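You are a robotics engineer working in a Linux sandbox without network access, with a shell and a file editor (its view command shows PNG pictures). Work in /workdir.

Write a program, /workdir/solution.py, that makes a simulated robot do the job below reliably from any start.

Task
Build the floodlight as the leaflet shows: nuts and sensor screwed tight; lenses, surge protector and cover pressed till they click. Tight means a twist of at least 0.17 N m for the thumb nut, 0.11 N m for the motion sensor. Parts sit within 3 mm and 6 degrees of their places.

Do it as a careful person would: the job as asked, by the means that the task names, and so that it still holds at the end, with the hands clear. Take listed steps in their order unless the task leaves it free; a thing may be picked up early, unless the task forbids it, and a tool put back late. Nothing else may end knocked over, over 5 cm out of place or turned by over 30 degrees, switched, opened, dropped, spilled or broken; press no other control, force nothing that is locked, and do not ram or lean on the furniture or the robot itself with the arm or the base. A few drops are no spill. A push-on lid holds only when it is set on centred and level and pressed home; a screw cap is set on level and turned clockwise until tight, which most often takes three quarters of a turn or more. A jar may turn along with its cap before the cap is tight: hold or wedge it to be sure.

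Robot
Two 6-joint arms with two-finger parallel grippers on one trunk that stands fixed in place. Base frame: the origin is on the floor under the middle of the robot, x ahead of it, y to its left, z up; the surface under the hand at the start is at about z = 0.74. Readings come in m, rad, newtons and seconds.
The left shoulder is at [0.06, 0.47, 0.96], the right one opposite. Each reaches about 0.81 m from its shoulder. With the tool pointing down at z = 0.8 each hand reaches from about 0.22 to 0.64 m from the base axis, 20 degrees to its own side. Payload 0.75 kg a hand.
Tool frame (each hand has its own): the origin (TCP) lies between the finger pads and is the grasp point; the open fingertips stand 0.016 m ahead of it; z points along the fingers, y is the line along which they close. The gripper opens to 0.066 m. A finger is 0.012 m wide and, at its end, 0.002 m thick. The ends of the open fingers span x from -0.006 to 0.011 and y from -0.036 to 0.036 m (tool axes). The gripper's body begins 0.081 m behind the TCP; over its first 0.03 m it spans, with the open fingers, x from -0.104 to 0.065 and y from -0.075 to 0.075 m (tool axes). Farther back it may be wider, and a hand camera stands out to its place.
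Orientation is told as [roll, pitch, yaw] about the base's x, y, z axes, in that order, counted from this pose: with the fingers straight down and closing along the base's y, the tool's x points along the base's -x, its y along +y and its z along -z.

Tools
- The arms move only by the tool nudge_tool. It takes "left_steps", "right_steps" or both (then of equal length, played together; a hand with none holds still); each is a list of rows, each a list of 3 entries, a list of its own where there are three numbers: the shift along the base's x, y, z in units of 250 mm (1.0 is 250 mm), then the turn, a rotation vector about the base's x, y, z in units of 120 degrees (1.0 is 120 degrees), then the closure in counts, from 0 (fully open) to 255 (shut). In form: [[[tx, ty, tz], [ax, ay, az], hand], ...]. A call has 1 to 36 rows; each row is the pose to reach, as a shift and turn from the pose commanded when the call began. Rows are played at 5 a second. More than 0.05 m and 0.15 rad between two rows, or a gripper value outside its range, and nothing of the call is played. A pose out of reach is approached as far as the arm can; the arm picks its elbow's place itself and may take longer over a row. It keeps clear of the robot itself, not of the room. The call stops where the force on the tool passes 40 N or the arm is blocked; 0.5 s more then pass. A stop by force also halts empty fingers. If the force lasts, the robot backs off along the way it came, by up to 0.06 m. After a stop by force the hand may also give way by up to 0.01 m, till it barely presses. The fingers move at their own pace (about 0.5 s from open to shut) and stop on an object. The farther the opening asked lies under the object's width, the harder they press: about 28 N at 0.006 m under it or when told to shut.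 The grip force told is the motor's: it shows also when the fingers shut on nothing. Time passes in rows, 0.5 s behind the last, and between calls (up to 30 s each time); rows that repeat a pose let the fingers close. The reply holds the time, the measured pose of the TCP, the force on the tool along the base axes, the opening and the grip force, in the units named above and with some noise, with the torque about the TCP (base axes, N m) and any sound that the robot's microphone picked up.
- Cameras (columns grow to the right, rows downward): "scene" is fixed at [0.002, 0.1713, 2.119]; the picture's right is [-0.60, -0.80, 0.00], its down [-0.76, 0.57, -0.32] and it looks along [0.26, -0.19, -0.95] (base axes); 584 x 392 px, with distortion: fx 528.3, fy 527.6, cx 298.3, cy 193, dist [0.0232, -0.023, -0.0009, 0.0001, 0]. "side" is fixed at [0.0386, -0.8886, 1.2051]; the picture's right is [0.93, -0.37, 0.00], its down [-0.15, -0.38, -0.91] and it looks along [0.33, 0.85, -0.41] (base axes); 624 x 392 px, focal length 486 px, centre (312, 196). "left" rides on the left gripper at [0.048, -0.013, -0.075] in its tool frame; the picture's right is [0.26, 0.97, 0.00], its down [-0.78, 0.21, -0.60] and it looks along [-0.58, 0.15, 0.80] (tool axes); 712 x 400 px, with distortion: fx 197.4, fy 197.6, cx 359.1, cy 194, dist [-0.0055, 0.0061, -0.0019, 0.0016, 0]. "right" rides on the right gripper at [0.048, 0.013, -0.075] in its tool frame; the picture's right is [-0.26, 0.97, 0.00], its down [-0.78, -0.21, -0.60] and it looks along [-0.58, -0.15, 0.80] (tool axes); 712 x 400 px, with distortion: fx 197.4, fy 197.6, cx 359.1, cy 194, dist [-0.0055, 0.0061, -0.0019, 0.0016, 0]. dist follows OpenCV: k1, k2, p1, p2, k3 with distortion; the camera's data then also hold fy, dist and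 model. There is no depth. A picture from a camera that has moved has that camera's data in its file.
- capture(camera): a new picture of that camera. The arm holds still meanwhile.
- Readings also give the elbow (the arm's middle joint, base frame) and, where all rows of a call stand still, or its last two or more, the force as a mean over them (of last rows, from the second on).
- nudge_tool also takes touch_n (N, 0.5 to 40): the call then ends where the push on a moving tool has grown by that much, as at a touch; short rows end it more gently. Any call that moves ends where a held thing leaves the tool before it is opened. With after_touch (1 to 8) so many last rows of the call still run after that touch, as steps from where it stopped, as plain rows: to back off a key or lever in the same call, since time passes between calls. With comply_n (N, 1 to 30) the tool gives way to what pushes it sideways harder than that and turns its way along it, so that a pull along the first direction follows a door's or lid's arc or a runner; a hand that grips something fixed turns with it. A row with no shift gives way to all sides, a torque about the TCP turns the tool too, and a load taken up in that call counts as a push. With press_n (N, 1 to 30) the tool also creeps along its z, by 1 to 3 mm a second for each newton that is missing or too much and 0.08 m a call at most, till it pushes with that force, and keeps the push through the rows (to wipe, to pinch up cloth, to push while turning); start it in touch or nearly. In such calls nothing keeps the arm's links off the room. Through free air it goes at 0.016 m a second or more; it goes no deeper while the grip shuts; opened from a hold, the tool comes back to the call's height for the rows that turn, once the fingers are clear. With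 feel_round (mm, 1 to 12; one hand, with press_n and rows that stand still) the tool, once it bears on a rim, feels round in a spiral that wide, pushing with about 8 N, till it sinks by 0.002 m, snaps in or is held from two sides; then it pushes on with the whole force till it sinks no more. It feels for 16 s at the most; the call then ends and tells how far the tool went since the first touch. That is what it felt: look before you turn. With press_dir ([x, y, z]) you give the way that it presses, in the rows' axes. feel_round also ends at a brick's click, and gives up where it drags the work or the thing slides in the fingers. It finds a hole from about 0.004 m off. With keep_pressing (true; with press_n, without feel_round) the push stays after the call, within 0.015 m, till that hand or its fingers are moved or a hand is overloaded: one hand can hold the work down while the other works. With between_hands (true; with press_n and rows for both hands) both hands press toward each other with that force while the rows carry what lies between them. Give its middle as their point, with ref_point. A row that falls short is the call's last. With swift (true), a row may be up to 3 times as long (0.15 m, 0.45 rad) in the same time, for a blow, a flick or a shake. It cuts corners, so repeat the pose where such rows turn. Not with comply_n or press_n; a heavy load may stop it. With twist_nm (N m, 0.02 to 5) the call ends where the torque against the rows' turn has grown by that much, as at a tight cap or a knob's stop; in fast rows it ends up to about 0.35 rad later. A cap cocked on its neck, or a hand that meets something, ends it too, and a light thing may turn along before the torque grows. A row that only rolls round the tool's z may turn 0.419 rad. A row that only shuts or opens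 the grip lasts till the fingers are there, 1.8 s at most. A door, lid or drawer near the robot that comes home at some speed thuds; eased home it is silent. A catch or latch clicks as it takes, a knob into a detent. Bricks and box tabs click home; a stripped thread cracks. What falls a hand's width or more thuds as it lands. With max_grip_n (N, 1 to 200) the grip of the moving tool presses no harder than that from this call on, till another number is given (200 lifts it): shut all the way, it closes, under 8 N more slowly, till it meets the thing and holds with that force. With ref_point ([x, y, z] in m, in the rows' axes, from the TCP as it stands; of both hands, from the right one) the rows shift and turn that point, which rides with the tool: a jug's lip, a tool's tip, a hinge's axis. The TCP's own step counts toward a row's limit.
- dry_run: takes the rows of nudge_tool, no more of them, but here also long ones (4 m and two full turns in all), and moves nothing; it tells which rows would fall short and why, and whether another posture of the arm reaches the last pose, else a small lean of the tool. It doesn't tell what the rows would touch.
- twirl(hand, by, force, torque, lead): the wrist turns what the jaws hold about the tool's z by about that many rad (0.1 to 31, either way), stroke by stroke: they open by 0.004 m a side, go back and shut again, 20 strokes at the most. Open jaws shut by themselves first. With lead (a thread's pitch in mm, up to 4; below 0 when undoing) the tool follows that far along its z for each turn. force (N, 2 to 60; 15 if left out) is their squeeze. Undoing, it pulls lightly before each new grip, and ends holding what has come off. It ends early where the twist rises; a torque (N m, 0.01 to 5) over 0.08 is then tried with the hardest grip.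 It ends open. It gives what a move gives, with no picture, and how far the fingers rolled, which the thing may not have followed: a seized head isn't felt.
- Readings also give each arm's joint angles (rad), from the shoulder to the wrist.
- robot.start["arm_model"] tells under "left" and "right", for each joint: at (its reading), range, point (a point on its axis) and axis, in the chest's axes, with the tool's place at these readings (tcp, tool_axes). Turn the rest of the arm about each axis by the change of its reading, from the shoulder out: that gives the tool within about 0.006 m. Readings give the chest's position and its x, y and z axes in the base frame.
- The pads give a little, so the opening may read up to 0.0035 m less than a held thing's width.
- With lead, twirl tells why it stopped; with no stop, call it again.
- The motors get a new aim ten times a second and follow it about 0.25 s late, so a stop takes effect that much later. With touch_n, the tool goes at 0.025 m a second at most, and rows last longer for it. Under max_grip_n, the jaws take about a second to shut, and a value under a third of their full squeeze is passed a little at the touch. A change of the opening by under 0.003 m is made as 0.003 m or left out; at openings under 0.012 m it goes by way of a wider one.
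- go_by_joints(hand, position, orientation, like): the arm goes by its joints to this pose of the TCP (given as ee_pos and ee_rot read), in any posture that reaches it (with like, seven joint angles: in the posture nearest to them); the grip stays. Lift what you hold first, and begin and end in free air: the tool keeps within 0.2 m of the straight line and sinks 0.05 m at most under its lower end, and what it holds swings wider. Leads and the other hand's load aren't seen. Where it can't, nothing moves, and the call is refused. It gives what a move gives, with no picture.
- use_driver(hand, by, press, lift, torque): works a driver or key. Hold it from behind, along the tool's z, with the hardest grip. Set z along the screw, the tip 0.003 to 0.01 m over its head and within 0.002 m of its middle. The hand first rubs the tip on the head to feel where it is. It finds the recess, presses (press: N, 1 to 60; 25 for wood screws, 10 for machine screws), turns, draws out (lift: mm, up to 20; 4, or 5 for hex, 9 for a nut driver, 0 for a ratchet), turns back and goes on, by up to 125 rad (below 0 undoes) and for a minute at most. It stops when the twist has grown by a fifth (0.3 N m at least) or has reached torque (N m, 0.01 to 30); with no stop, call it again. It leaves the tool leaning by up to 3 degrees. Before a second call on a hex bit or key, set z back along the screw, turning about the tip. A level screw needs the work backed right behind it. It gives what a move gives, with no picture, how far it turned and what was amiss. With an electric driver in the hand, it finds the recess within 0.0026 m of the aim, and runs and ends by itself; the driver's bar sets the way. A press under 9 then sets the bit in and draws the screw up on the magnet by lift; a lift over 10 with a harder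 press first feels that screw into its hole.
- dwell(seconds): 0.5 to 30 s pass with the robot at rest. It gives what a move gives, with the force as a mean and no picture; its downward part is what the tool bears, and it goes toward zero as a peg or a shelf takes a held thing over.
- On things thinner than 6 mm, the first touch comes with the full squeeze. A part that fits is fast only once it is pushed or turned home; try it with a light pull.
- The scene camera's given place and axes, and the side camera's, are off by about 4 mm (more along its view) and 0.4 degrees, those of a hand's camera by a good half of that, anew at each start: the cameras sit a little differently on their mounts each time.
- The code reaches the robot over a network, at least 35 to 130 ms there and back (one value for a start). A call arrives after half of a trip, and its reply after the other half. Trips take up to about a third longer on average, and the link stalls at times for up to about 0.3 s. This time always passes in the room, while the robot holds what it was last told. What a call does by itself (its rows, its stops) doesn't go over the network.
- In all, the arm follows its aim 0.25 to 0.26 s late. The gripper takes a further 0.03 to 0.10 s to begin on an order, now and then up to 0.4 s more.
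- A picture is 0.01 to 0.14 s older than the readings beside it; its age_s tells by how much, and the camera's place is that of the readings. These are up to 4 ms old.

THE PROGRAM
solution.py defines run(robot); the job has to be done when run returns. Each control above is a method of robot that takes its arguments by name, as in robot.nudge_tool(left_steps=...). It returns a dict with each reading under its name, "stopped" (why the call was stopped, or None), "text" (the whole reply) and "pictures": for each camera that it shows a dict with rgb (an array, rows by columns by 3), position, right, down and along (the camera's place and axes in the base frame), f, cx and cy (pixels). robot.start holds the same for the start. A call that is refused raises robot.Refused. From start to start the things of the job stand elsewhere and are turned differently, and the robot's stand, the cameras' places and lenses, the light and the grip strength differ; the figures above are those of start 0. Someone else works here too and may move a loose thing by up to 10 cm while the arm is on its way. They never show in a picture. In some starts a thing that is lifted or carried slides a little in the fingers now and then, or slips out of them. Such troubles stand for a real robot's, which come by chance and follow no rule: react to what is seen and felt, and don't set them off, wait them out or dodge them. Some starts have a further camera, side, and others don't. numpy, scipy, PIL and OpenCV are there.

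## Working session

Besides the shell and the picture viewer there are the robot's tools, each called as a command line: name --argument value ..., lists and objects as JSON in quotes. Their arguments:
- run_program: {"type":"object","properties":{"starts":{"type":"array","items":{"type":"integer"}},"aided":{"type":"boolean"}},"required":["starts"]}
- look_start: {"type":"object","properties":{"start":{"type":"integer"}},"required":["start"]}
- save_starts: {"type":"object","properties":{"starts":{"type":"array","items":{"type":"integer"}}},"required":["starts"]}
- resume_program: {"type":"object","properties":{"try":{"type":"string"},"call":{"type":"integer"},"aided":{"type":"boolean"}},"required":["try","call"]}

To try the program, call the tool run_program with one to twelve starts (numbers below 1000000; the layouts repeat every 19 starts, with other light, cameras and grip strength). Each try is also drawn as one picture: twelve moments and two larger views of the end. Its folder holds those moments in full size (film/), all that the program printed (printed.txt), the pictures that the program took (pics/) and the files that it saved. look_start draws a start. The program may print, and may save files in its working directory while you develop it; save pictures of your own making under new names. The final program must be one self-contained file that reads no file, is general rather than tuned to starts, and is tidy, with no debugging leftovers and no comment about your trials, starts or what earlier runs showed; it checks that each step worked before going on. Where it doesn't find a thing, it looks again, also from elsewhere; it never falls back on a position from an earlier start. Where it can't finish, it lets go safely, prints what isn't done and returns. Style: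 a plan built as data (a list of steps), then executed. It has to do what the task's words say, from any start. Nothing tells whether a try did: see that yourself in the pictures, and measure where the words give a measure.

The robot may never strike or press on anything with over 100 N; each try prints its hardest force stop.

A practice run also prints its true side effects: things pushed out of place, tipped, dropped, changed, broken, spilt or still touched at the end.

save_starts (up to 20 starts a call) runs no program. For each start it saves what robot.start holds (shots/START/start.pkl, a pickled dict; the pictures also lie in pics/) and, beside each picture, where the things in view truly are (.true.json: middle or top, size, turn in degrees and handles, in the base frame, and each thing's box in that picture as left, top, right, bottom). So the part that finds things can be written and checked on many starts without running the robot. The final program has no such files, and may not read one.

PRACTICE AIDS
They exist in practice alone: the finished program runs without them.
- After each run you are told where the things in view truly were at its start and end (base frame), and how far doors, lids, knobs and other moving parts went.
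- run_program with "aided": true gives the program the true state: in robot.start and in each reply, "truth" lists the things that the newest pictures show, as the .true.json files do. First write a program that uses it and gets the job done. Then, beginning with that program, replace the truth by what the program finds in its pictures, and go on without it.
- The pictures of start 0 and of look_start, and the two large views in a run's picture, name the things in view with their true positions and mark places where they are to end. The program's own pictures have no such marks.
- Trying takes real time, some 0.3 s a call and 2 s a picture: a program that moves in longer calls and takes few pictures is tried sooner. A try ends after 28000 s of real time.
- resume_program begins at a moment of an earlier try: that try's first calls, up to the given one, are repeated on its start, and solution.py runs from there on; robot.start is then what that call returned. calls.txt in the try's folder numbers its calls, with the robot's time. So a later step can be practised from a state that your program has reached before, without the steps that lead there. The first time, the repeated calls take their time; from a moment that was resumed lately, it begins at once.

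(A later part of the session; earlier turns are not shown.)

```bash
cd /workdir && ls && wc -l src/*.py && cat build.py && cat dev/p1.py
```

```text
build.py
dev
layouts.txt
lg
pics
runs
shots
solution.py
src
src_024
src_027
src_028
start0
v
  112 src/a_geom.py
  183 src/b_shapes.py
  149 src/c_vision.py
  280 src/d_arm.py
  127 src/e_plan.py
  106 src/f_chart.py
  686 src/g_job.py
 1643 total
"""build.py [final] | [until=N] [from=RUN:STEP] [extra=FILE]"""
import sys,glob,pickle
o=dict((a.split('=')+[1])[:2] for a in sys.argv[1:])
s=''.join(open(f).read() for f in sorted(glob.glob('/workdir/src/*.py')))
if 'final' not in o:
    res=None
    if 'from' in o:
        run,step=o['from'].split(':'); d=glob.glob(f'/workdir/runs/{run}*')[0]
        L=pickle.load(open(d+'/log.pkl','rb')); off=int(open(d+'/calls.txt').read().strip().split('\n')[-1].split()[0])-max(l.get('n',0) for l in L)
        l=[l for l in L if l['kind']=='state' and l['step']==int(step)][0]; res=pickle.dumps(l['state']); print('resume',d,'at call',l['n']+off)
    s+=open('/workdir/dev/hooks.py').read()+f"RESUME={res!r}\nUNTIL={o.get('until',99)}\nONLY=[{o.get('only','')}]\n"
    if 'extra' in o: s+=open(o['extra']).read()
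open('/workdir/solution.py','w').write(s); compile(s,'s','exec')
"""plans on saved starts (scene picture after parking from run 024)"""
from lib import *
import time
class R: pass
for d in sorted(glob.glob('/workdir/runs/%s_*'%sys.argv[1])):
    L=pickle.load(open(d+'/log.pkl','rb')); r=R(); r.start=L[0]['o']; j=Job(r); t=j.table
    v=View([l for l in L if l['kind']=='call' and 'scene' in l['o']['pictures']][0]['o']['pictures']['scene']); t0=time.time()
    t.find_fixtures(Chart(v)); t.find_parts(Chart(v),.76,2); out=[d.split('_')[-1],len(t.loose),'%.0fs'%(time.time()-t0),'z',[int(x.pose[2,3]-TABLE) for x in t.loose if x.pose[2,3]>TABLE+.5 or slant(x.pose)>.001]]; t0=time.time()
    for s in PLAN:
        th=min((x for x in t.loose if x.kind is s.kind),key=lambda x:x.pose[1,3]); w=s.kind.name.split()[-1][:3]+':'
        for _ in range(3):
            a,b,last=j.planner.leg(th,s); t.loose=[x for x in t.loose if x is not th]; w+='%s%d(%d,%d)'%(a.arm.name[0],round(a.lean/DEG),a.cost,b.cost)
            if last: break
            th=Thing(s.kind,b.frame)
        out.append(w); t.done.append(s)
    print(*out,'%.0fs'%(time.time()-t0))
```

```bash
cd /workdir && cat src/a_geom.py src/b_shapes.py
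```

```text
"""Builds the floodlight in the order of its leaflet.

The fixed camera tells roughly where things lie. Each hand camera then fits edge models to what it
sees: the floodlight's body and the fingers calibrate the arm, and the part in the fingers tells how
it is held. The soft joints are steered one by one across their friction.

Lengths are millimetres, angles radians and poses 4 x 4 matrices. A part's frame has its origin in
the middle of its underside, z up and y along its longer side.
"""
import contextlib
import functools
import itertools
import re
from dataclasses import dataclass, replace

import cv2
import numpy as np
from scipy.optimize import linear_sum_assignment, linprog
from scipy.sparse.csgraph import shortest_path
from scipy.spatial import ConvexHull
from scipy.spatial.transform import Rotation

DEG = np.pi / 180
TABLE = 740.0
UP = np.array([0.0, 0.0, 1.0])


class Trouble(Exception):
    """A step has not worked."""


# ---------------------------------------------------------------------------------------- geometry

def pose(shift=(0, 0, 0), turn=(0, 0, 0)):
    """The pose with that origin and that rotation vector or matrix."""
    result = np.eye(4)
    turn = np.array(turn, float)
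    result[:3, :3] = turn if turn.ndim == 2 else cv2.Rodrigues(turn)[0]
    result[:3, 3] = shift
    return result


def level(x, y, z, yaw=0.0):
    return pose((x, y, z), (0, 0, yaw))


def raised(frame, height):
    return level(0, 0, height) @ frame


def inverse(frame):
    return pose(-frame[:3, 3] @ frame[:3, :3], frame[:3, :3].T)


def carry(frame, points):
    return np.asarray(points) @ frame[:3, :3].T + frame[:3, 3]


def rotation_vector(matrix):
    return Rotation.from_matrix(matrix[:3, :3]).as_rotvec()


def twist(frame):
    """A pose as six numbers: its shift and its rotation vector."""
    return np.r_[frame[:3, 3], rotation_vector(frame)]


def untwist(six):
    return pose(six[:3], six[3:])


def difference(goal, start):
    """The shift and the turn from one pose to another, along the base's axes."""
    return np.r_[goal[:3, 3] - start[:3, 3], rotation_vector(goal[:3, :3] @ start[:3, :3].T)]


def heading(frame):
    """The turn about the upright axis, whichever side is up."""
    sense = np.where(frame[..., 2, 2] < 0, -1, 1)
    return np.arctan2(frame[..., 1, 0] - sense * frame[..., 0, 1], frame[..., 0, 0] + sense * frame[..., 1, 1])


def wrapped(angle):
    return (angle + np.pi) % (2 * np.pi) - np.pi


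def slant(frame):
    return np.arccos(np.clip(frame[..., 2, 2], -1, 1))


def apart(first, second):
    """The distance between two poses as seen from above."""
    return np.linalg.norm(first[:2, 3] - second[:2, 3])


def near(first, second, distance, angle):
    miss = difference(first, second)
    return np.linalg.norm(miss[:3]) < distance and np.linalg.norm(miss[3:]) < angle


def unit(vectors):
    return vectors / (np.linalg.norm(vectors, axis=-1, keepdims=True) + 1e-12)


def spread(x, y, z, roll, pitch, yaw):
    """The covariance of a twist from its deviations in millimetres and degrees."""
    return np.diag([x, y, z, roll * DEG, pitch * DEG, yaw * DEG]) ** 2


FINGERS_DOWN = pose(turn=(0, np.pi, 0))


# ------------------------------------------------------------------------------------------ shapes

def line_samples(start, end, step):
    start, end = np.array(start, float), np.array(end, float)
    count = int(np.linalg.norm(end - start) / step + 0.5)
    shares = (np.arange(count)[:, None] + 0.5) / max(count, 1)
    return start + shares * (end - start), np.tile(unit(end - start), (count, 1))


def circle_samples(centre, radius, height, step):
    angles = np.linspace(0, 2 * np.pi, max(6, int(2 * np.pi * radius / step)), endpoint=False)
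    cos, sin = np.cos(angles), np.sin(angles)
    return np.c_[centre + radius * np.c_[cos, sin], np.full(len(cos), height)], np.c_[-sin, cos, 0 * cos]


def slab_span(eye, rays, low, high):
    """Where rays enter and leave the room between parallel planes."""
    first, second = (low - eye) / rays, (high - eye) / rays
    return np.minimum(first, second), np.maximum(first, second)


def tube_span(eye, rays, centre, radius):
    """Where rays enter and leave an endless upright tube."""
    offset = eye[:2] - centre
    square, linear = (rays[:, :2] ** 2).sum(1), rays[:, :2] @ offset
    under_root = linear ** 2 - square * (offset @ offset - radius ** 2)
    root = np.sqrt(np.maximum(under_root, 0))
    return np.where(under_root > 0, (-linear - root) / square, np.inf), (root - linear) / square


class Block:
    """An upright box (two half sizes) or cylinder (a radius), with its rough colours and its holes."""

    def __init__(self, centre, half, heights, top, side=None, holes=()):
        self.centre, self.half = np.array(centre, float), np.array(half, float)
        self.low, self.high = heights
        self.top = np.ones(3) * top
        self.side = self.top / 2 if side is None else np.ones(3) * side
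        self.holes = holes

    def moved(self, x, y, z):
        holes = [(np.add(centre, (x, y)), radius) for centre, radius in self.holes]
        return Block(self.centre + (x, y), self.half, (self.low + z, self.high + z), self.top, self.side, holes)

    def cast(self, eye, rays, up):
        """The depth and the colour at which each ray meets the block, which is lit from above."""
        lid, floor = slab_span(eye[2], rays[:, 2], self.low, self.high)
        if self.half.ndim:
            near, far = slab_span(eye[:2], rays[:, :2], self.centre - self.half, self.centre + self.half)
            near, far = near.max(1), far.min(1)
        else:
            near, far = tube_span(eye, rays, self.centre, self.half)
        depth, on_top = np.maximum(near, lid), lid >= near
        depth[(depth > np.minimum(far, floor)) | (depth < 0)] = np.inf
        for centre, radius in self.holes:
            near, far = tube_span(eye, rays, np.array(centre), radius)
            inside = on_top & (near < lid) & (lid < far)
            depth[inside] = np.where(far < floor, far, np.inf)[inside]
            on_top &= ~inside
        light = on_top * np.sign(eye[2] - self.low) * up[2]
        if abs(up[2]) < 0.9:
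            outward = (eye[:2] + np.minimum(depth, 1e6)[:, None] * rays[:, :2] - self.centre) / self.half
            light += ~on_top * ((np.trunc(1.001 * outward) if self.half.ndim else outward) @ up[:2])
        return depth, self.side + np.clip(light, 0, 1)[:, None] * (self.top - self.side)

    def curves(self, eye, step):
        """Points and tangents on all that may show as an edge from the eye."""
        if self.half.ndim:
            corners = self.centre + self.half * [(1, 1), (-1, 1), (-1, -1), (1, -1)]
        else:
            offset = eye[:2] - self.centre
            opening = np.arccos(min(1.0, self.half / np.linalg.norm(offset)))
            angles = np.arctan2(offset[1], offset[0]) + np.array([-opening, opening])
            corners = self.centre + self.half * np.c_[np.cos(angles), np.sin(angles)]
        for corner in corners:
            yield line_samples((*corner, self.low), (*corner, self.high), step)
        for height in (self.high, self.low) if self.high - self.low > 1 else (self.high,):
            for centre, radius in self.holes:
                yield circle_samples(centre, radius, height, step)
            if self.half.ndim:
                for start, end in zip(corners, np.roll(corners, 1, 0)):
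                    yield line_samples((*start, height), (*end, height), step)
            else:
                yield circle_samples(self.centre, self.half, height, step)


class Hull:
    """The convex hull of some corners: it hides what lies behind it, but has no edges to be fitted."""

    def __init__(self, corners, colour):
        self.planes, self.colour = ConvexHull(corners).equations, np.ones(3) * colour

    def cast(self, eye, rays, up):
        slopes = rays @ self.planes[:, :3].T + 1e-9
        depths = -(self.planes[:, :3] @ eye + self.planes[:, 3]) / slopes
        near, far = np.where(slopes < 0, depths, 0).max(1), np.where(slopes > 0, depths, np.inf).min(1)
        return np.where(near < far, near, np.inf), np.tile(self.colour, (len(rays), 1))

    def curves(self, eye, step):
        return ()


def cast(scene, eye, rays):
    """The depth and the colour that a scene, a list of (shape, pose) pairs, has along each ray."""
    depth, colour = np.full(len(rays), np.inf), np.tile(WOOD, (len(rays), 1))
    for shape, frame in scene:
        local_eye, local_rays = carry(inverse(frame), eye), rays @ frame[:3, :3] + 1e-12
        for solid in shape:
            own_depth, own_colour = solid.cast(local_eye, local_rays, frame[2, :3])
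            nearer = own_depth < depth
            depth[nearer], colour[nearer] = own_depth[nearer], own_colour[nearer]
    return depth, colour


def walls(centre, half, thickness, heights):
    """The four walls of a rim or a pocket."""
    (x, y), (depth, width), inset = centre, half, thickness / 2
    return [block for sign in (-1, 1) for block in (
        Block((x + sign * (depth - inset), y), (inset, width), heights, 135, 55),
        Block((x, y + sign * (width - inset)), (depth, inset), heights, 135, 55))]


def dome(radius, base, top, colour, layers):
    """Half an ellipsoid as a stack of discs."""
    angles = np.arange(1, layers + 1) / (layers + 1) * np.pi / 2
    return [Block((0, 0), radius * np.cos(a), (base, base + (top - base) * np.sin(a)), colour, colour)
            for a in angles]


def finger_corners(opening):
    """The corners of each finger in the tool's frame."""
    corners = [(x, y, 17) for x in (-2.5, 11) for y in (-0.7, 3.5)]
    corners += [(-14.5, -0.7, -56), (-14.5, 30, -56), (25, -0.7, -40), (26, 30, -40)]
    return [(np.array(corners) + (0, opening / 2, 0)) * (1, side, 1) for side in (-1, 1)]


def finger_shape(opening):
    """Both fingers and their roots in the tool's frame."""
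    outline = (-15, -53), (-15, -90), (33, -90), (33, -48), (26, -39)
    roots = [[(x, side * (y + opening / 2), z) for x, z in outline for y in (-0.7, 48)] for side in (-1, 1)]
    return [Hull(corners, 42) for corners in finger_corners(opening) + roots]


WOOD = np.array([130.0, 98.0, 72.0])
IVORY, FROSTED, YELLOW, BRASS, GLARE = (220, 212, 198), (215, 222, 220), (235, 210, 70), (110, 70, 12), 240
ROW_X, STUD_Y, LENS_PITCH = -37.0, 88.0, 30.0
FLOOR_Z, PAD_Z, STUD_Z, POCKET_Z, BOSS_Z = 23.0, 33.0, 50.0, 29.0, 31.0

LEAFLET_SHAPE = [Hull([(x, y, z) for x, z in ((-6, 0), (-6, 16), (130, 275), (200, 0)) for y in (-216, 216)], 230)]
MAT_SHAPE = [Block((0, 0), (100, 160), (2.9, 3), (62, 95, 72), (62, 95, 72))]
RACK_SHAPE = [Block((0, 0), (60, 70), (0, 6), WOOD), Block((0, 0), (82, 10), (0, 5), 200),
              *[Block((0, y), (60, 5), (6, 16), WOOD) for y in (-55, 55)]]
BODY_SHAPE = [
    Block((0, 0), (75, 125), (18, FLOOR_Z), 115, 55),
    Block((ROW_X, 0), (15.75, 99.8), (FLOOR_Z, PAD_Z), 225, 90),
    Block((38, -72), 10.9, (FLOOR_Z, BOSS_Z), 45, 42),
    Block((38, -72), 5, (BOSS_Z, 40), 45, 45),
    *[Block((ROW_X, y), 2.9, (PAD_Z, STUD_Z - 1), 160, 160) for y in (-STUD_Y, STUD_Y)],
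    *walls((0, 0), (75, 125), 2.5, (FLOOR_Z, 27.1)),
    *walls((38, 68.2), (20.7, 37.8), 1.8, (FLOOR_Z, POCKET_Z)),
    *walls((38, 6.1), (14.9, 14.9), 2.2, (FLOOR_Z, POCKET_Z)),
    Hull(list(itertools.product((-74, 74), (-124, 124), (3, 18))), 55),
    Hull(list(itertools.product((28, 48), (125, 144), (8, 26))), 55),
]
BOARD_LOOKS = [[Block((0, 0), (22.1, 100.1), (0, 3), 240, 170, [((0, y), 3.3) for y in (-STUD_Y, STUD_Y)])]]
PLATE_HOLES = [((0, y), 3.2) for y in (-STUD_Y, STUD_Y)] + [((0, n * LENS_PITCH), 10) for n in range(-2, 3)]
PLATE_LOOKS = [[Block((0, 0), (20, 100), (0, 6), top, 32, PLATE_HOLES)] for top in (70, 105)]
NUT_LOOKS = [[Block((0, 0), 12, (4.5, 12.5), top, BRASS), Block((0, 0), 7, (0, 4.5), top, BRASS),
              Block((0, 0), 3.2, (-0.05, 12.55), (60, 40, 10))] for top in ((185, 130, 35), (240, 215, 95), GLARE)]
LENS_LOOKS = [[Block((0, 0), 12, (6.4, 15.3), FROSTED, 195), *dome(12.5, 15.3, 17.1, FROSTED, 3),
               Block((0, 0), 9.8, (5.9, 6.4), 150, 150), Block((0, 0), 8.5, (0, 6.4), FROSTED, 150)]]
SURGE_LABELS = ([Block((x, 0), (2, 6.3), (24, 24.1), (190, 205, 235)) for x in (-3.2, 3.2)],
                [Block((0, y), (6.3, 2), (24, 24.1), (190, 205, 235)) for y in (-3.2, 3.2)])
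SURGE_LOOKS = [[Block((0, 0), (11.75, 11.75), (0, 24), top, (35, 55, 100)), *label]
               for top in ((70, 105, 165), (140, 160, 215), GLARE) for label in SURGE_LABELS]
DRIVER_STRIPES = [Block((side * (18.05 - half), 0), (half, 35), (22, 22.1), (90, 135, 205), 130)
                  for half in (1.85, 1.1) for side in (-1, 1)]
DRIVER_LOOKS = [[Block((0, 0), (18, 35), (0, 22), 235, 130), stripe] for stripe in DRIVER_STRIPES]
COVER_LOOKS = [[Block((0, 0), (24, 60.5), (0, 30), 165, 85), Block((0, 0), (8.1, 35.1), (30, 30.1), YELLOW, YELLOW)]]
SENSOR_LOOKS = [[Block((0, 0), 16, (0, 14), 38, 32), Block((0, 0), 14, (14, 16), IVORY, IVORY),
                 *dome(14, 15.5, 29.3, IVORY, 8)]]
```

```bash
cd /workdir && cat src/c_vision.py src/d_arm.py
```

```text
# ------------------------------------------------------------------------------------------ vision

CHANNELS = np.array([[1 / 3, 1 / 3, 1 / 3], [1.2, -1.2, 0], [0.6, 0.6, -1.2]])


@dataclass
class Edges:
    """Samples on the visible edges of a shape."""
    points: np.ndarray      # in the shape's frame
    pixels: np.ndarray
    normals: np.ndarray     # across the edge, in the picture
    contrast: np.ndarray    # the change of the channels that is expected along the normal
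    slopes: np.ndarray      # pixels along the normal for each part of the shape's twist


@dataclass
class Fit:
    """Where a shape was found, how surely, and which share of its edges the picture bears out."""
    pose: np.ndarray
    covariance: np.ndarray
    score: float
    shape: list
    edges: float = 0.0      # how many samples of them are in view

    @property
    def evidence(self):
        """Unlike the score, this grows with the edges that are explained."""
        return max(self.score - 0.45, 0) * self.edges


def sample(image, pixels):
    grid = pixels.reshape(len(pixels), -1, 2).astype(np.float32)
    values = cv2.remap(image, grid, None, cv2.INTER_LINEAR, borderMode=cv2.BORDER_REPLICATE)
    return values.reshape(pixels.shape[:-1] + image.shape[2:])


class View:
    """A picture with its camera."""

    def __init__(self, picture):
        axes = np.array([picture["right"], picture["down"], picture["along"]]).T
        self.pose = pose(np.array(picture["position"]) * 1000, rotation_vector(axes))
        self.focal = np.array([picture["f"], picture.get("fy", picture["f"])])
        self.centre = np.array([picture["cx"], picture["cy"]])
        self.distortion = picture.get("dist", np.zeros(5))
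        self.rgb = np.asarray(picture["rgb"], np.float32)
        self.channels = (self.rgb @ CHANNELS.T).astype(np.float32)
        self.foreground = []

    def project(self, points):
        local = carry(inverse(self.pose), points)
        depth = np.maximum(local[..., 2], 1e-3)
        x, y = np.clip(local[..., 0] / depth, -3, 3), np.clip(local[..., 1] / depth, -3, 3)
        (k1, k2, p1, p2, k3), r = self.distortion, x * x + y * y
        gain = 1 + r * (k1 + r * (k2 + r * k3))
        return self.centre + self.focal * np.stack([x * gain + 2 * p1 * x * y + p2 * (r + 2 * x * x),
                                                    y * gain + 2 * p2 * x * y + p1 * (r + 2 * y * y)], -1)

    def shows(self, pixels):
        return ((pixels > 4) & (pixels < np.array(self.rgb.shape[1::-1]) - 5)).all(-1)

    def edges(self, shape, frame, scene):
        """The edges that the shape should show at that pose among the other things."""
        eye = carry(inverse(frame), self.pose[:3, 3])
        step = 4 * np.linalg.norm(eye) / self.focal[0]
        points, tangents = map(np.vstack, zip(*[c for solid in shape for c in solid.curves(eye, step)]))
        seen = self.shows(self.project(carry(frame, points)))
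        points, tangents = points[seen], tangents[seen]
        across = unit(np.cross(points - eye, tangents))
        pixels = self.project(carry(frame, points))
        motion = np.stack([self.project(carry(frame, points + d)) - pixels for d in np.eye(3) / 20], -1) * 20
        normals = unit(np.einsum("nij,nj->ni", motion, tangents))[:, ::-1] * (1, -1)
        normals *= np.sign(np.einsum("ni,nij,nj->n", normals, motion, across))[:, None]
        slopes = np.einsum("ni,nij->nj", normals, motion)
        rays = np.vstack([unit(points - eye) + side * across for side in (3e-4, -3e-4)]) @ frame[:3, :3].T
        depth, colour = cast([(shape, frame), *scene, *self.foreground], self.pose[:3, 3], rays)
        contrast = (colour[:len(points)] - colour[len(points):]) @ CHANNELS.T
        keep = depth.reshape(2, -1).min(0) > np.linalg.norm(points - eye, axis=1) - 1.2
        keep &= np.linalg.norm(contrast, axis=1) > 12
        return Edges(points[keep], pixels[keep], normals[keep], contrast[keep],
                     np.c_[slopes, np.cross(points, slopes)][keep])

    def measure(self, edges, reach):
        """How far along its normal each edge really lies, and how strong it is."""
        steps = np.arange(-reach - 1.5, reach + 1.6, 0.5)
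        normals = edges.normals[:, None, None]
        pixels = (edges.pixels[:, None, None] + normals * steps[:, None, None]
                  + normals[..., ::-1] * (1, -1) * np.array([[-1.5], [-0.5], [0.5], [1.5]]))
        profile = np.einsum("nsc,nc->ns", sample(self.channels, pixels).mean(2), unit(edges.contrast))
        rise = (profile[:, 4:] + profile[:, 3:-1] - profile[:, 1:-3] - profile[:, :-4]) / 3
        before, here, after, steps = rise[:, :-2], rise[:, 1:-1], rise[:, 2:], steps[3:-3]
        peaks = np.where((here >= before) & (here > after), np.maximum(here, 0), 0)
        offsets = steps + 0.25 * np.clip((before - after) / np.minimum(before - 2 * here + after, -1e-6), -1, 1)
        best = np.arange(len(peaks)), (peaks * np.exp(-(steps / reach) ** 2)).argmax(1)
        return offsets[best], peaks[best]

    def search(self, edges, frame, covariance, blur):
        """The twist, drawn from that covariance, under which the edges suit the picture best."""
        random = np.random.default_rng(0)
        chosen = random.permutation(len(edges.points))[:250]
        points, wanted = edges.points[chosen], unit(edges.contrast[chosen])
        wanted = np.c_[wanted * edges.normals[chosen, :1], wanted * edges.normals[chosen, 1:]]
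        weights = np.minimum(np.linalg.norm(edges.contrast[chosen], axis=1), 120)
        mean = np.zeros(6)
        for sigma in np.geomspace(blur, 1.0, int(3 + blur)):
            smooth = cv2.GaussianBlur(self.channels, (0, 0), sigma) * (sigma / 8)
            twists = random.multivariate_normal(mean, covariance, 600)
            moved = points @ Rotation.from_rotvec(-twists[:, 3:]).as_matrix() + twists[:, None, :3]
            pixels = self.project(carry(frame, moved))
            rise = np.concatenate([sample(cv2.Sobel(smooth, -1, *d), pixels) for d in ((1, 0), (0, 1))], -1)
            best = twists[np.argsort(np.tanh((rise * wanted).sum(2) / 14) @ weights)[-40:]]
            mean, covariance = best.mean(0), 1.3 * np.cov(best.T)
        return mean

    def fit(self, shape, frame, covariance, scene=()):
        """Finds a shape near the expected pose; the covariance is that of a twist in its own frame."""
        edges = self.edges(shape, frame, scene)
        if len(edges.points) < 8:
            return Fit(frame, covariance, 0.0, shape)
        doubt = np.sqrt(np.einsum("ni,ij,nj->n", edges.slopes, covariance, edges.slopes).mean())
        change = self.search(edges, frame, covariance, min(0.7 * doubt, 7)) if doubt > 2 else np.zeros(6)
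        prior = np.linalg.inv(covariance)
        for reach in (4, 3, 2, 2):
            edges = self.edges(shape, frame @ untwist(change), scene)
            if len(edges.points) < 8:
                return Fit(frame, covariance, 0.0, shape)
            offsets, strength = self.measure(edges, reach)
            misses = offsets
            for _ in range(6):
                weights = 1.5 * strength ** 2 / (strength ** 2 + 100) / (1 + (4 * misses / reach) ** 2)
                information = prior + edges.slopes.T @ (edges.slopes * weights[:, None])
                step = np.linalg.solve(information, edges.slopes.T @ (weights * offsets) - prior @ change)
                misses = offsets - edges.slopes @ step
            change = change + step
        borne_out = np.clip(strength / 6 - 0.3, 0, 1) * np.clip(2 - 1.5 * np.abs(misses), 0, 1)
        score, amount = np.average(borne_out, 0, np.minimum(np.linalg.norm(edges.contrast, axis=1) / 80, 1), True)
        return Fit(frame @ untwist(change), np.linalg.inv(information), score, shape, amount)

    def find(self, looks, guesses, scene=(), convincing=0.75):
        """Tries guesses, each a pose and a covariance, till one convinces; a later one has to be clearly better."""
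        best = None
        for frame, covariance in guesses:
            fit = max((self.fit(shape, frame, covariance, scene) for shape in looks), key=lambda fit: fit.score)
            if best is None or fit.score > best.score + 0.1:
                best = fit
            if best.score > convincing:
                break
        return best

# --------------------------------------------------------------------------------------------- arm

JOINTS = [0, 1, 3, 4, 5, 6]
STIFFNESS = np.array([43e3, 265e3, 227e3, 78e3, 37e3, 10.4e3])      # N mm for each radian
ERROR_SIZES = np.r_[np.array([1.5, 0.4, 0.4, 3.5, 3.5, 3.5]) * DEG,  # the joints' zeros
                    8, 8, 2.5,                                       # the arm's place
                    2.5, 2.5, 2.5, np.full(3, 0.3 * DEG)]            # the camera's mount
ROLL_RANGE, WRIST_STRAIN = 155 * DEG, 2.6 * DEG
LIGHT_GRIP, FIRM_GRIP = 9, 200
FULL_OPENING, FINGER_REACH, WRIST_LENGTH, WRIST_REACH, ARM_LENGTH = 66.1, 16.0, 200.0, 590.0, 606.0


class Arm:
    """One arm with its camera. Poses are true ones, as far as the calibration knows them."""

    def __init__(self, robot, name):
        self.robot, self.name = robot, name
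        model, chest = robot.start["arm_model"][name], np.array(robot.start["chest position"])
        self.zero = np.array(model["at"])[JOINTS]
        self.axes = unit(np.array(model["axis"])[JOINTS])
        self.pivots = (np.array(model["point"])[JOINTS] + chest) * 1000
        self.zero_tool = pose((model["tcp"] + chest) * 1000, rotation_vector(np.array(model["tool_axes"]).T))
        self.mount = inverse(self.zero_tool) @ View(robot.start["pictures"][name]).pose
        self.errors, self.covariance = np.zeros(len(ERROR_SIZES)), np.diag(ERROR_SIZES ** 2)
        self.joints = self.zero     # as they are read
        self.aim = self.zero        # as they are meant to be
        self.command = self.zero    # as they are told to be: ahead of the aim by sag, friction and load
        self.load = np.zeros(6)
        self.opening, self.closure, self.grip = FULL_OPENING, 0, FIRM_GRIP
        self.clicked = False
        self.read(robot.start)

    # kinematics

    def forward(self, joints):
        """The tool's pose and its Jacobian for these joint angles."""
        frame, axes, pivots = np.eye(4), [], []
        for axis, pivot, angle in zip(self.axes, self.pivots, joints - self.zero):
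            axes.append(frame[:3, :3] @ axis)
            pivots.append(carry(frame, pivot))
            turn = cv2.Rodrigues(axis * angle)[0]
            frame = frame @ pose(pivot - turn @ pivot, turn)
        tool = frame @ self.zero_tool
        return tool, np.c_[np.cross(axes, tool[:3, 3] - pivots), axes].T

    def tool_at(self, joints, errors):
        return pose(errors[6:9]) @ self.forward(joints + errors[:6])[0]

    def camera_at(self, errors):
        return self.tool_at(self.joints, errors) @ self.mount @ untwist(errors[9:])

    @property
    def tool(self):
        return self.tool_at(self.joints, self.errors)

    def stretch(self, tool):
        """The way from the shoulder to the wrist."""
        return tool[..., :3, 3] - WRIST_LENGTH * tool[..., :3, 2] - self.pivots[1] - self.errors[6:9]

    def roll(self, tool):
        """How far the hand is turned from its middle position, anticlockwise as seen from above."""
        way = self.stretch(tool)
        return wrapped(heading(tool @ FINGERS_DOWN) - np.arctan2(way[..., 1], way[..., 0]))

    def reaches(self, tool):
        """Whether the joints allow that pose, with neither the elbow nor the wrist quite straight."""
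        way, fingers, lean = self.stretch(tool), tool[..., :3, 2], slant(tool @ FINGERS_DOWN)
        length = np.linalg.norm(way, axis=-1)
        forearm = np.arcsin(way[..., 2] / length) - np.arccos(np.minimum(length / ARM_LENGTH, 1))
        bend = forearm - np.arctan2(fingers[..., 2], (fingers * unit(way * (1, 1, 0))).sum(-1))
        return ((170 < length) & (length < WRIST_REACH + 5) & (16 * DEG < bend) & (bend < 115 * DEG)
                & (lean < 58 * DEG) & (np.abs(self.roll(tool)) + np.maximum(lean - 20 * DEG, 0) < ROLL_RANGE))

    def within_reach(self, tool):
        """That pose, leaned towards the shoulder as far as the wrist needs it."""
        for _ in range(120):
            way = self.stretch(tool)
            if np.linalg.norm(way) < WRIST_REACH:
                break
            tool = pose(tool[:3, 3], cv2.Rodrigues(unit(np.cross(way, UP)) * DEG / 2)[0] @ tool[:3, :3])
        return tool

    def solve(self, goal):
        """The joint readings at which the tool has that pose."""
        joints = self.zero.copy()
        (x, y, _), (start_x, start_y, _) = self.stretch(goal), self.stretch(self.zero_tool)
        joints[0] += self.axes[0, 2] * wrapped(np.arctan2(y, x) - np.arctan2(start_y, start_x))
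        joints[5] += self.axes[5, 2] * (self.roll(goal) - self.roll(self.zero_tool))
        for _ in range(50):
            tool, jacobian = self.forward(joints)
            miss = difference(pose(-self.errors[6:9]) @ goal, tool)
            if np.abs(miss).max() < 1e-5:
                return joints - self.errors[:6]
            step = np.linalg.lstsq(jacobian, miss, rcond=None)[0]
            joints += step / max(1, 3 * np.abs(step).max())
        raise Trouble(f"the {self.name} arm doesn't reach {goal[:3, 3].round()}")

    # senses

    def read(self, reply):
        reading = Rotation.from_euler("xyz", reply[f"{self.name}_ee_rot"]).as_matrix()
        self.joints = np.array(reply[f"{self.name}_joint angles"])[JOINTS]
        self.refine_joints(pose(np.array(reply[f"{self.name}_ee_pos"]) * 1000, reading) @ FINGERS_DOWN)
        self.opening = reply[f"{self.name}_gripper_width"] * 1000
        self.listen(reply)

    def listen(self, reply):
        """A part clicks as it goes home, and pops if it comes out again."""
        for sound in re.findall(r"\b(snap|click|pop)\b", reply["text"]):
            self.clicked = sound != "pop"

    def refine_joints(self, reading):
        """The tool's pose is read more finely than the joints are."""
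        weights = np.array([10, 10, 10, 3000, 3000, 3000])
        tool, jacobian = self.forward(self.joints)
        slopes, miss = jacobian * weights[:, None], difference(reading, tool) * weights
        self.joints = self.joints + np.linalg.solve(slopes.T @ slopes + 2e5 * np.eye(6), slopes.T @ miss)

    def look(self):
        reply = self.robot.capture(camera=self.name)
        self.listen(reply)
        view = View(reply["pictures"][self.name])
        self.refine_joints(view.pose @ inverse(self.mount))
        view.pose, view.foreground = self.camera_at(self.errors), [(finger_shape(self.opening), self.tool)]
        return view

    def sighting(self, seen, frame, errors):
        """The twist between a sighting and the pose that these errors foretell, with its slopes."""
        def miss(trial):
            return twist(inverse(self.camera_at(trial) @ seen) @ frame)

        here = miss(errors)
        return here, np.array([(miss(errors + d) - here) / d.sum() for d in np.diag(ERROR_SIZES / 100)]).T

    def doubt(self, view, frame):
        """The covariance of the place where something at that pose appears."""
        slopes = self.sighting(inverse(view.pose) @ frame, frame, self.errors)[1]
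        return slopes @ self.covariance @ slopes.T

    def calibrate(self, view, fit, frame):
        """Learns the arm's errors from the fit of something that truly is at that pose."""
        seen, before = inverse(view.pose) @ fit.pose, self.errors
        self.covariance[6:9, 6:9] += np.diag([0.4, 0.4, 0.2]) ** 2
        noise = fit.covariance + spread(0.15, 0.15, 0.2, 0.12, 0.12, 0.08)
        for _ in range(3):
            miss, slopes = self.sighting(seen, frame, self.errors)
            gain = self.covariance @ slopes.T @ np.linalg.inv(slopes @ self.covariance @ slopes.T + noise)
            self.errors = before - gain @ (miss + slopes @ (before - self.errors))
        self.covariance = self.covariance - gain @ slopes @ self.covariance
        view.pose, view.foreground = self.camera_at(self.errors), [(finger_shape(self.opening), self.tool)]

    # motion

    def lead(self, joints, sense):
        """How far the commands have to be ahead of joints that move in that sense, 1 or -1."""
        load = 0.3 + np.linalg.norm(self.stretch(self.forward(joints)[0])[:2]) / 860
        sag, friction = np.array([[0, 3 + 17 * load, 10, 0, 0, 0], [1.5, 15 * load, 6, 0, 0, 0]]) / 1000
        return friction * sense - sag

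    def anchor(self):
        """Makes the commanded pose known again; rows only count from it."""
        self.aim, self.command, self.load = self.joints, self.joints, np.zeros(6)
        command = self.joints + self.lead(self.joints, 0)
        tool = self.forward(command)[0] @ FINGERS_DOWN
        self.read(self.robot.go_by_joints(hand=self.name, position=(tool[:3, 3] / 1000).tolist(),
                                          orientation=Rotation.from_matrix(tool[:3, :3]).as_euler("xyz").tolist(),
                                          like=np.insert(command, 2, 0).tolist()))
        self.command = command

    def play(self, commands, step=45.0, turn=0.125, rest=0, **options):
        """Leads the commanded pose along straight lines through these joint angles."""
        origin, rows = self.forward(self.command)[0], []
        for first, second in zip([self.command, *commands], commands):
            start, middle, end = (self.forward(joints)[0] for joints in (first, (first + second) / 2, second))
            angle = np.linalg.norm(difference(middle, start)[3:]) + np.linalg.norm(difference(end, middle)[3:])
            count = int(max(np.linalg.norm(end[:3, 3] - start[:3, 3]) / step, angle / turn)) + 1
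            for share in np.arange(1, count + 1) / count:
                tool = self.forward(first + share * (second - first))[0]
                tool[:3, 3] = start[:3, 3] + share * (end[:3, 3] - start[:3, 3])
                change = difference(tool, origin)
                rows.append([(change[:3] / 250).tolist(), (change[3:] / (120 * DEG)).tolist(), self.closure])
        rows += rows[-1:] * rest
        if len(rows) > 36:
            commands = commands if len(commands) > 1 else [(self.command + commands[0]) / 2, *commands]
            self.play(commands[:len(commands) // 2], step, turn)
            self.play(commands[len(commands) // 2:], step, turn, rest, **options)
            return
        reply = self.robot.nudge_tool(**{f"{self.name}_steps": rows}, **options)
        self.read(reply)
        self.command = commands[-1]
        if reply["stopped"] or "out of reach" in reply["text"]:
            self.anchor()
        if reply["stopped"]:
            raise Trouble(f"the {self.name} arm has {reply['stopped']}")

    def move(self, *goals, **options):
        """Goes through free air along straight lines."""
        commands = []
        for goal in goals:
            before, self.aim = self.aim, self.solve(self.within_reach(goal))
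            commands.append(self.aim + self.lead(self.aim, np.clip(1000 * (self.aim - before), -1, 1)))
        self.load = np.zeros(6)
        self.play(commands, **options)

    def travel(self, goal, height):
        """Goes to a pose with the tool at least that high on its way across."""
        self.move(*[raised(tool, height - tool[2, 3]) for tool in (self.tool, goal) if tool[2, 3] < height - 3],
                  goal, rest=1)

    def way(self, goal, step):
        """Poses on the straight way to that one, both ends included."""
        start, turn = self.tool[:3, 3], self.solve(self.within_reach(goal)) - self.joints
        return [pose(start + share * (goal[:3, 3] - start), self.tool_at(self.joints + share * turn, self.errors)[:3, :3])
                for share in np.linspace(0, 1, 2 + int(apart(self.tool, goal) / step))]

    def miss(self, goal, point):
        """The way that a point of the tool's frame still has to go: x, y, z and the turn about z."""
        return difference(goal @ pose(point), self.tool @ pose(point))[[0, 1, 2, 5]]

    def within(self, goal, point, aside, upright):
        miss = self.miss(goal, point)
        return max(np.linalg.norm(miss[:2]), abs(miss[3]) * 80) < aside and abs(miss[2]) < upright

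    def steer(self, goal, point, gain=0.7, slack=0.0, step=6.0, force=0.0):
        """One small step of that point: the shoulder sets its height, the wrist all else."""
        jacobian = self.forward(self.joints + self.errors[:6])[1]
        jacobian[:3] += np.cross(jacobian[3:].T, self.tool[:3, :3] @ point).T
        slopes, miss = jacobian[[0, 1, 2, 5]], self.miss(goal, point)
        way = np.clip(miss * (gain, gain, abs(miss[2]) > slack, gain), -step, step)
        swing = np.linalg.solve(slopes[:, [1, 3, 4, 5]], way)[0] * (way[2] != 0)
        change = np.eye(6)[1] * (self.joints[1] + swing - self.aim[1])
        drift = slopes[:, 1] * (change[1] + gain * (swing - change[1]))
        change[3:] = np.linalg.solve(slopes[[0, 1, 3], 3:], (way - drift)[[0, 1, 3]])
        strain = (self.command - self.load - self.joints)[3:]
        change[3:] = np.clip(change[3:], -WRIST_STRAIN - strain, WRIST_STRAIN - strain)
        lead = self.command - self.aim - self.load
        self.aim, self.load = self.aim + change, -force * jacobian[2] / STIFFNESS
        senses = (1, 1) if force or way[2] < 0 else (-2, -1) if way[2] else (-0.35, 0.35)
        lead[1] = np.clip(self.command[1] - self.joints[1], *(self.lead(self.aim, sense)[1] for sense in senses))
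        self.play([self.aim + lead + self.load], step=8, rest=int(force > 5))
        return self.miss(goal, point)

    def bear(self, force):
        """Stays where it is and pushes down with that force."""
        self.steer(self.tool, (0, 0, 0), gain=0, slack=1, force=force)

    def settle(self, goal, point, aside, upright, tries=7):
        """Steers till the point is within these distances."""
        for _ in range(tries):
            if not self.within(goal, point, aside, upright):
                self.steer(goal, point, slack=upright, step=8)

    def lower(self, goal, point):
        """Lowers the point till it rests, and insists only while it is in line; gives the way that is left."""
        height, aside, stalls = np.inf, 0.0, 0
        while height > 0.3 and stalls < (2 if aside < 1.4 else 1):
            self.steer(raised(goal, -2), point, gain=0, step=5, force=1 + 3 * stalls)
            miss = self.miss(goal, point)
            stalls = stalls + 1 if height + miss[2] < 0.6 else 0
            height, aside = -miss[2], np.linalg.norm(miss[:2])
        return max(height, 0) + aside

    def spin(self, angle):
        """Rolls the hand anticlockwise; gives the clockwise twist, in newton metres, with which it ends."""
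        change = np.eye(6)[5] * angle * np.sign(self.axes[5, 2])
        self.aim = self.aim + change
        self.play([self.command + change], turn=0.4, rest=1)
        return (self.joints - self.command)[5] * np.sign(self.axes[5, 2]) * STIFFNESS[5] / 1000

    def open(self, width, rest=1):
        self.closure = int(255 * np.clip(1 - width / FULL_OPENING, 0, 1))
        self.play([self.command], rest=rest, max_grip_n=self.grip)

    def squeeze(self, grip):
        """Shuts the fingers with at most so many newtons."""
        if (self.closure, self.grip) != (255, grip):
            self.grip = grip
            self.open(0, rest=2)
```

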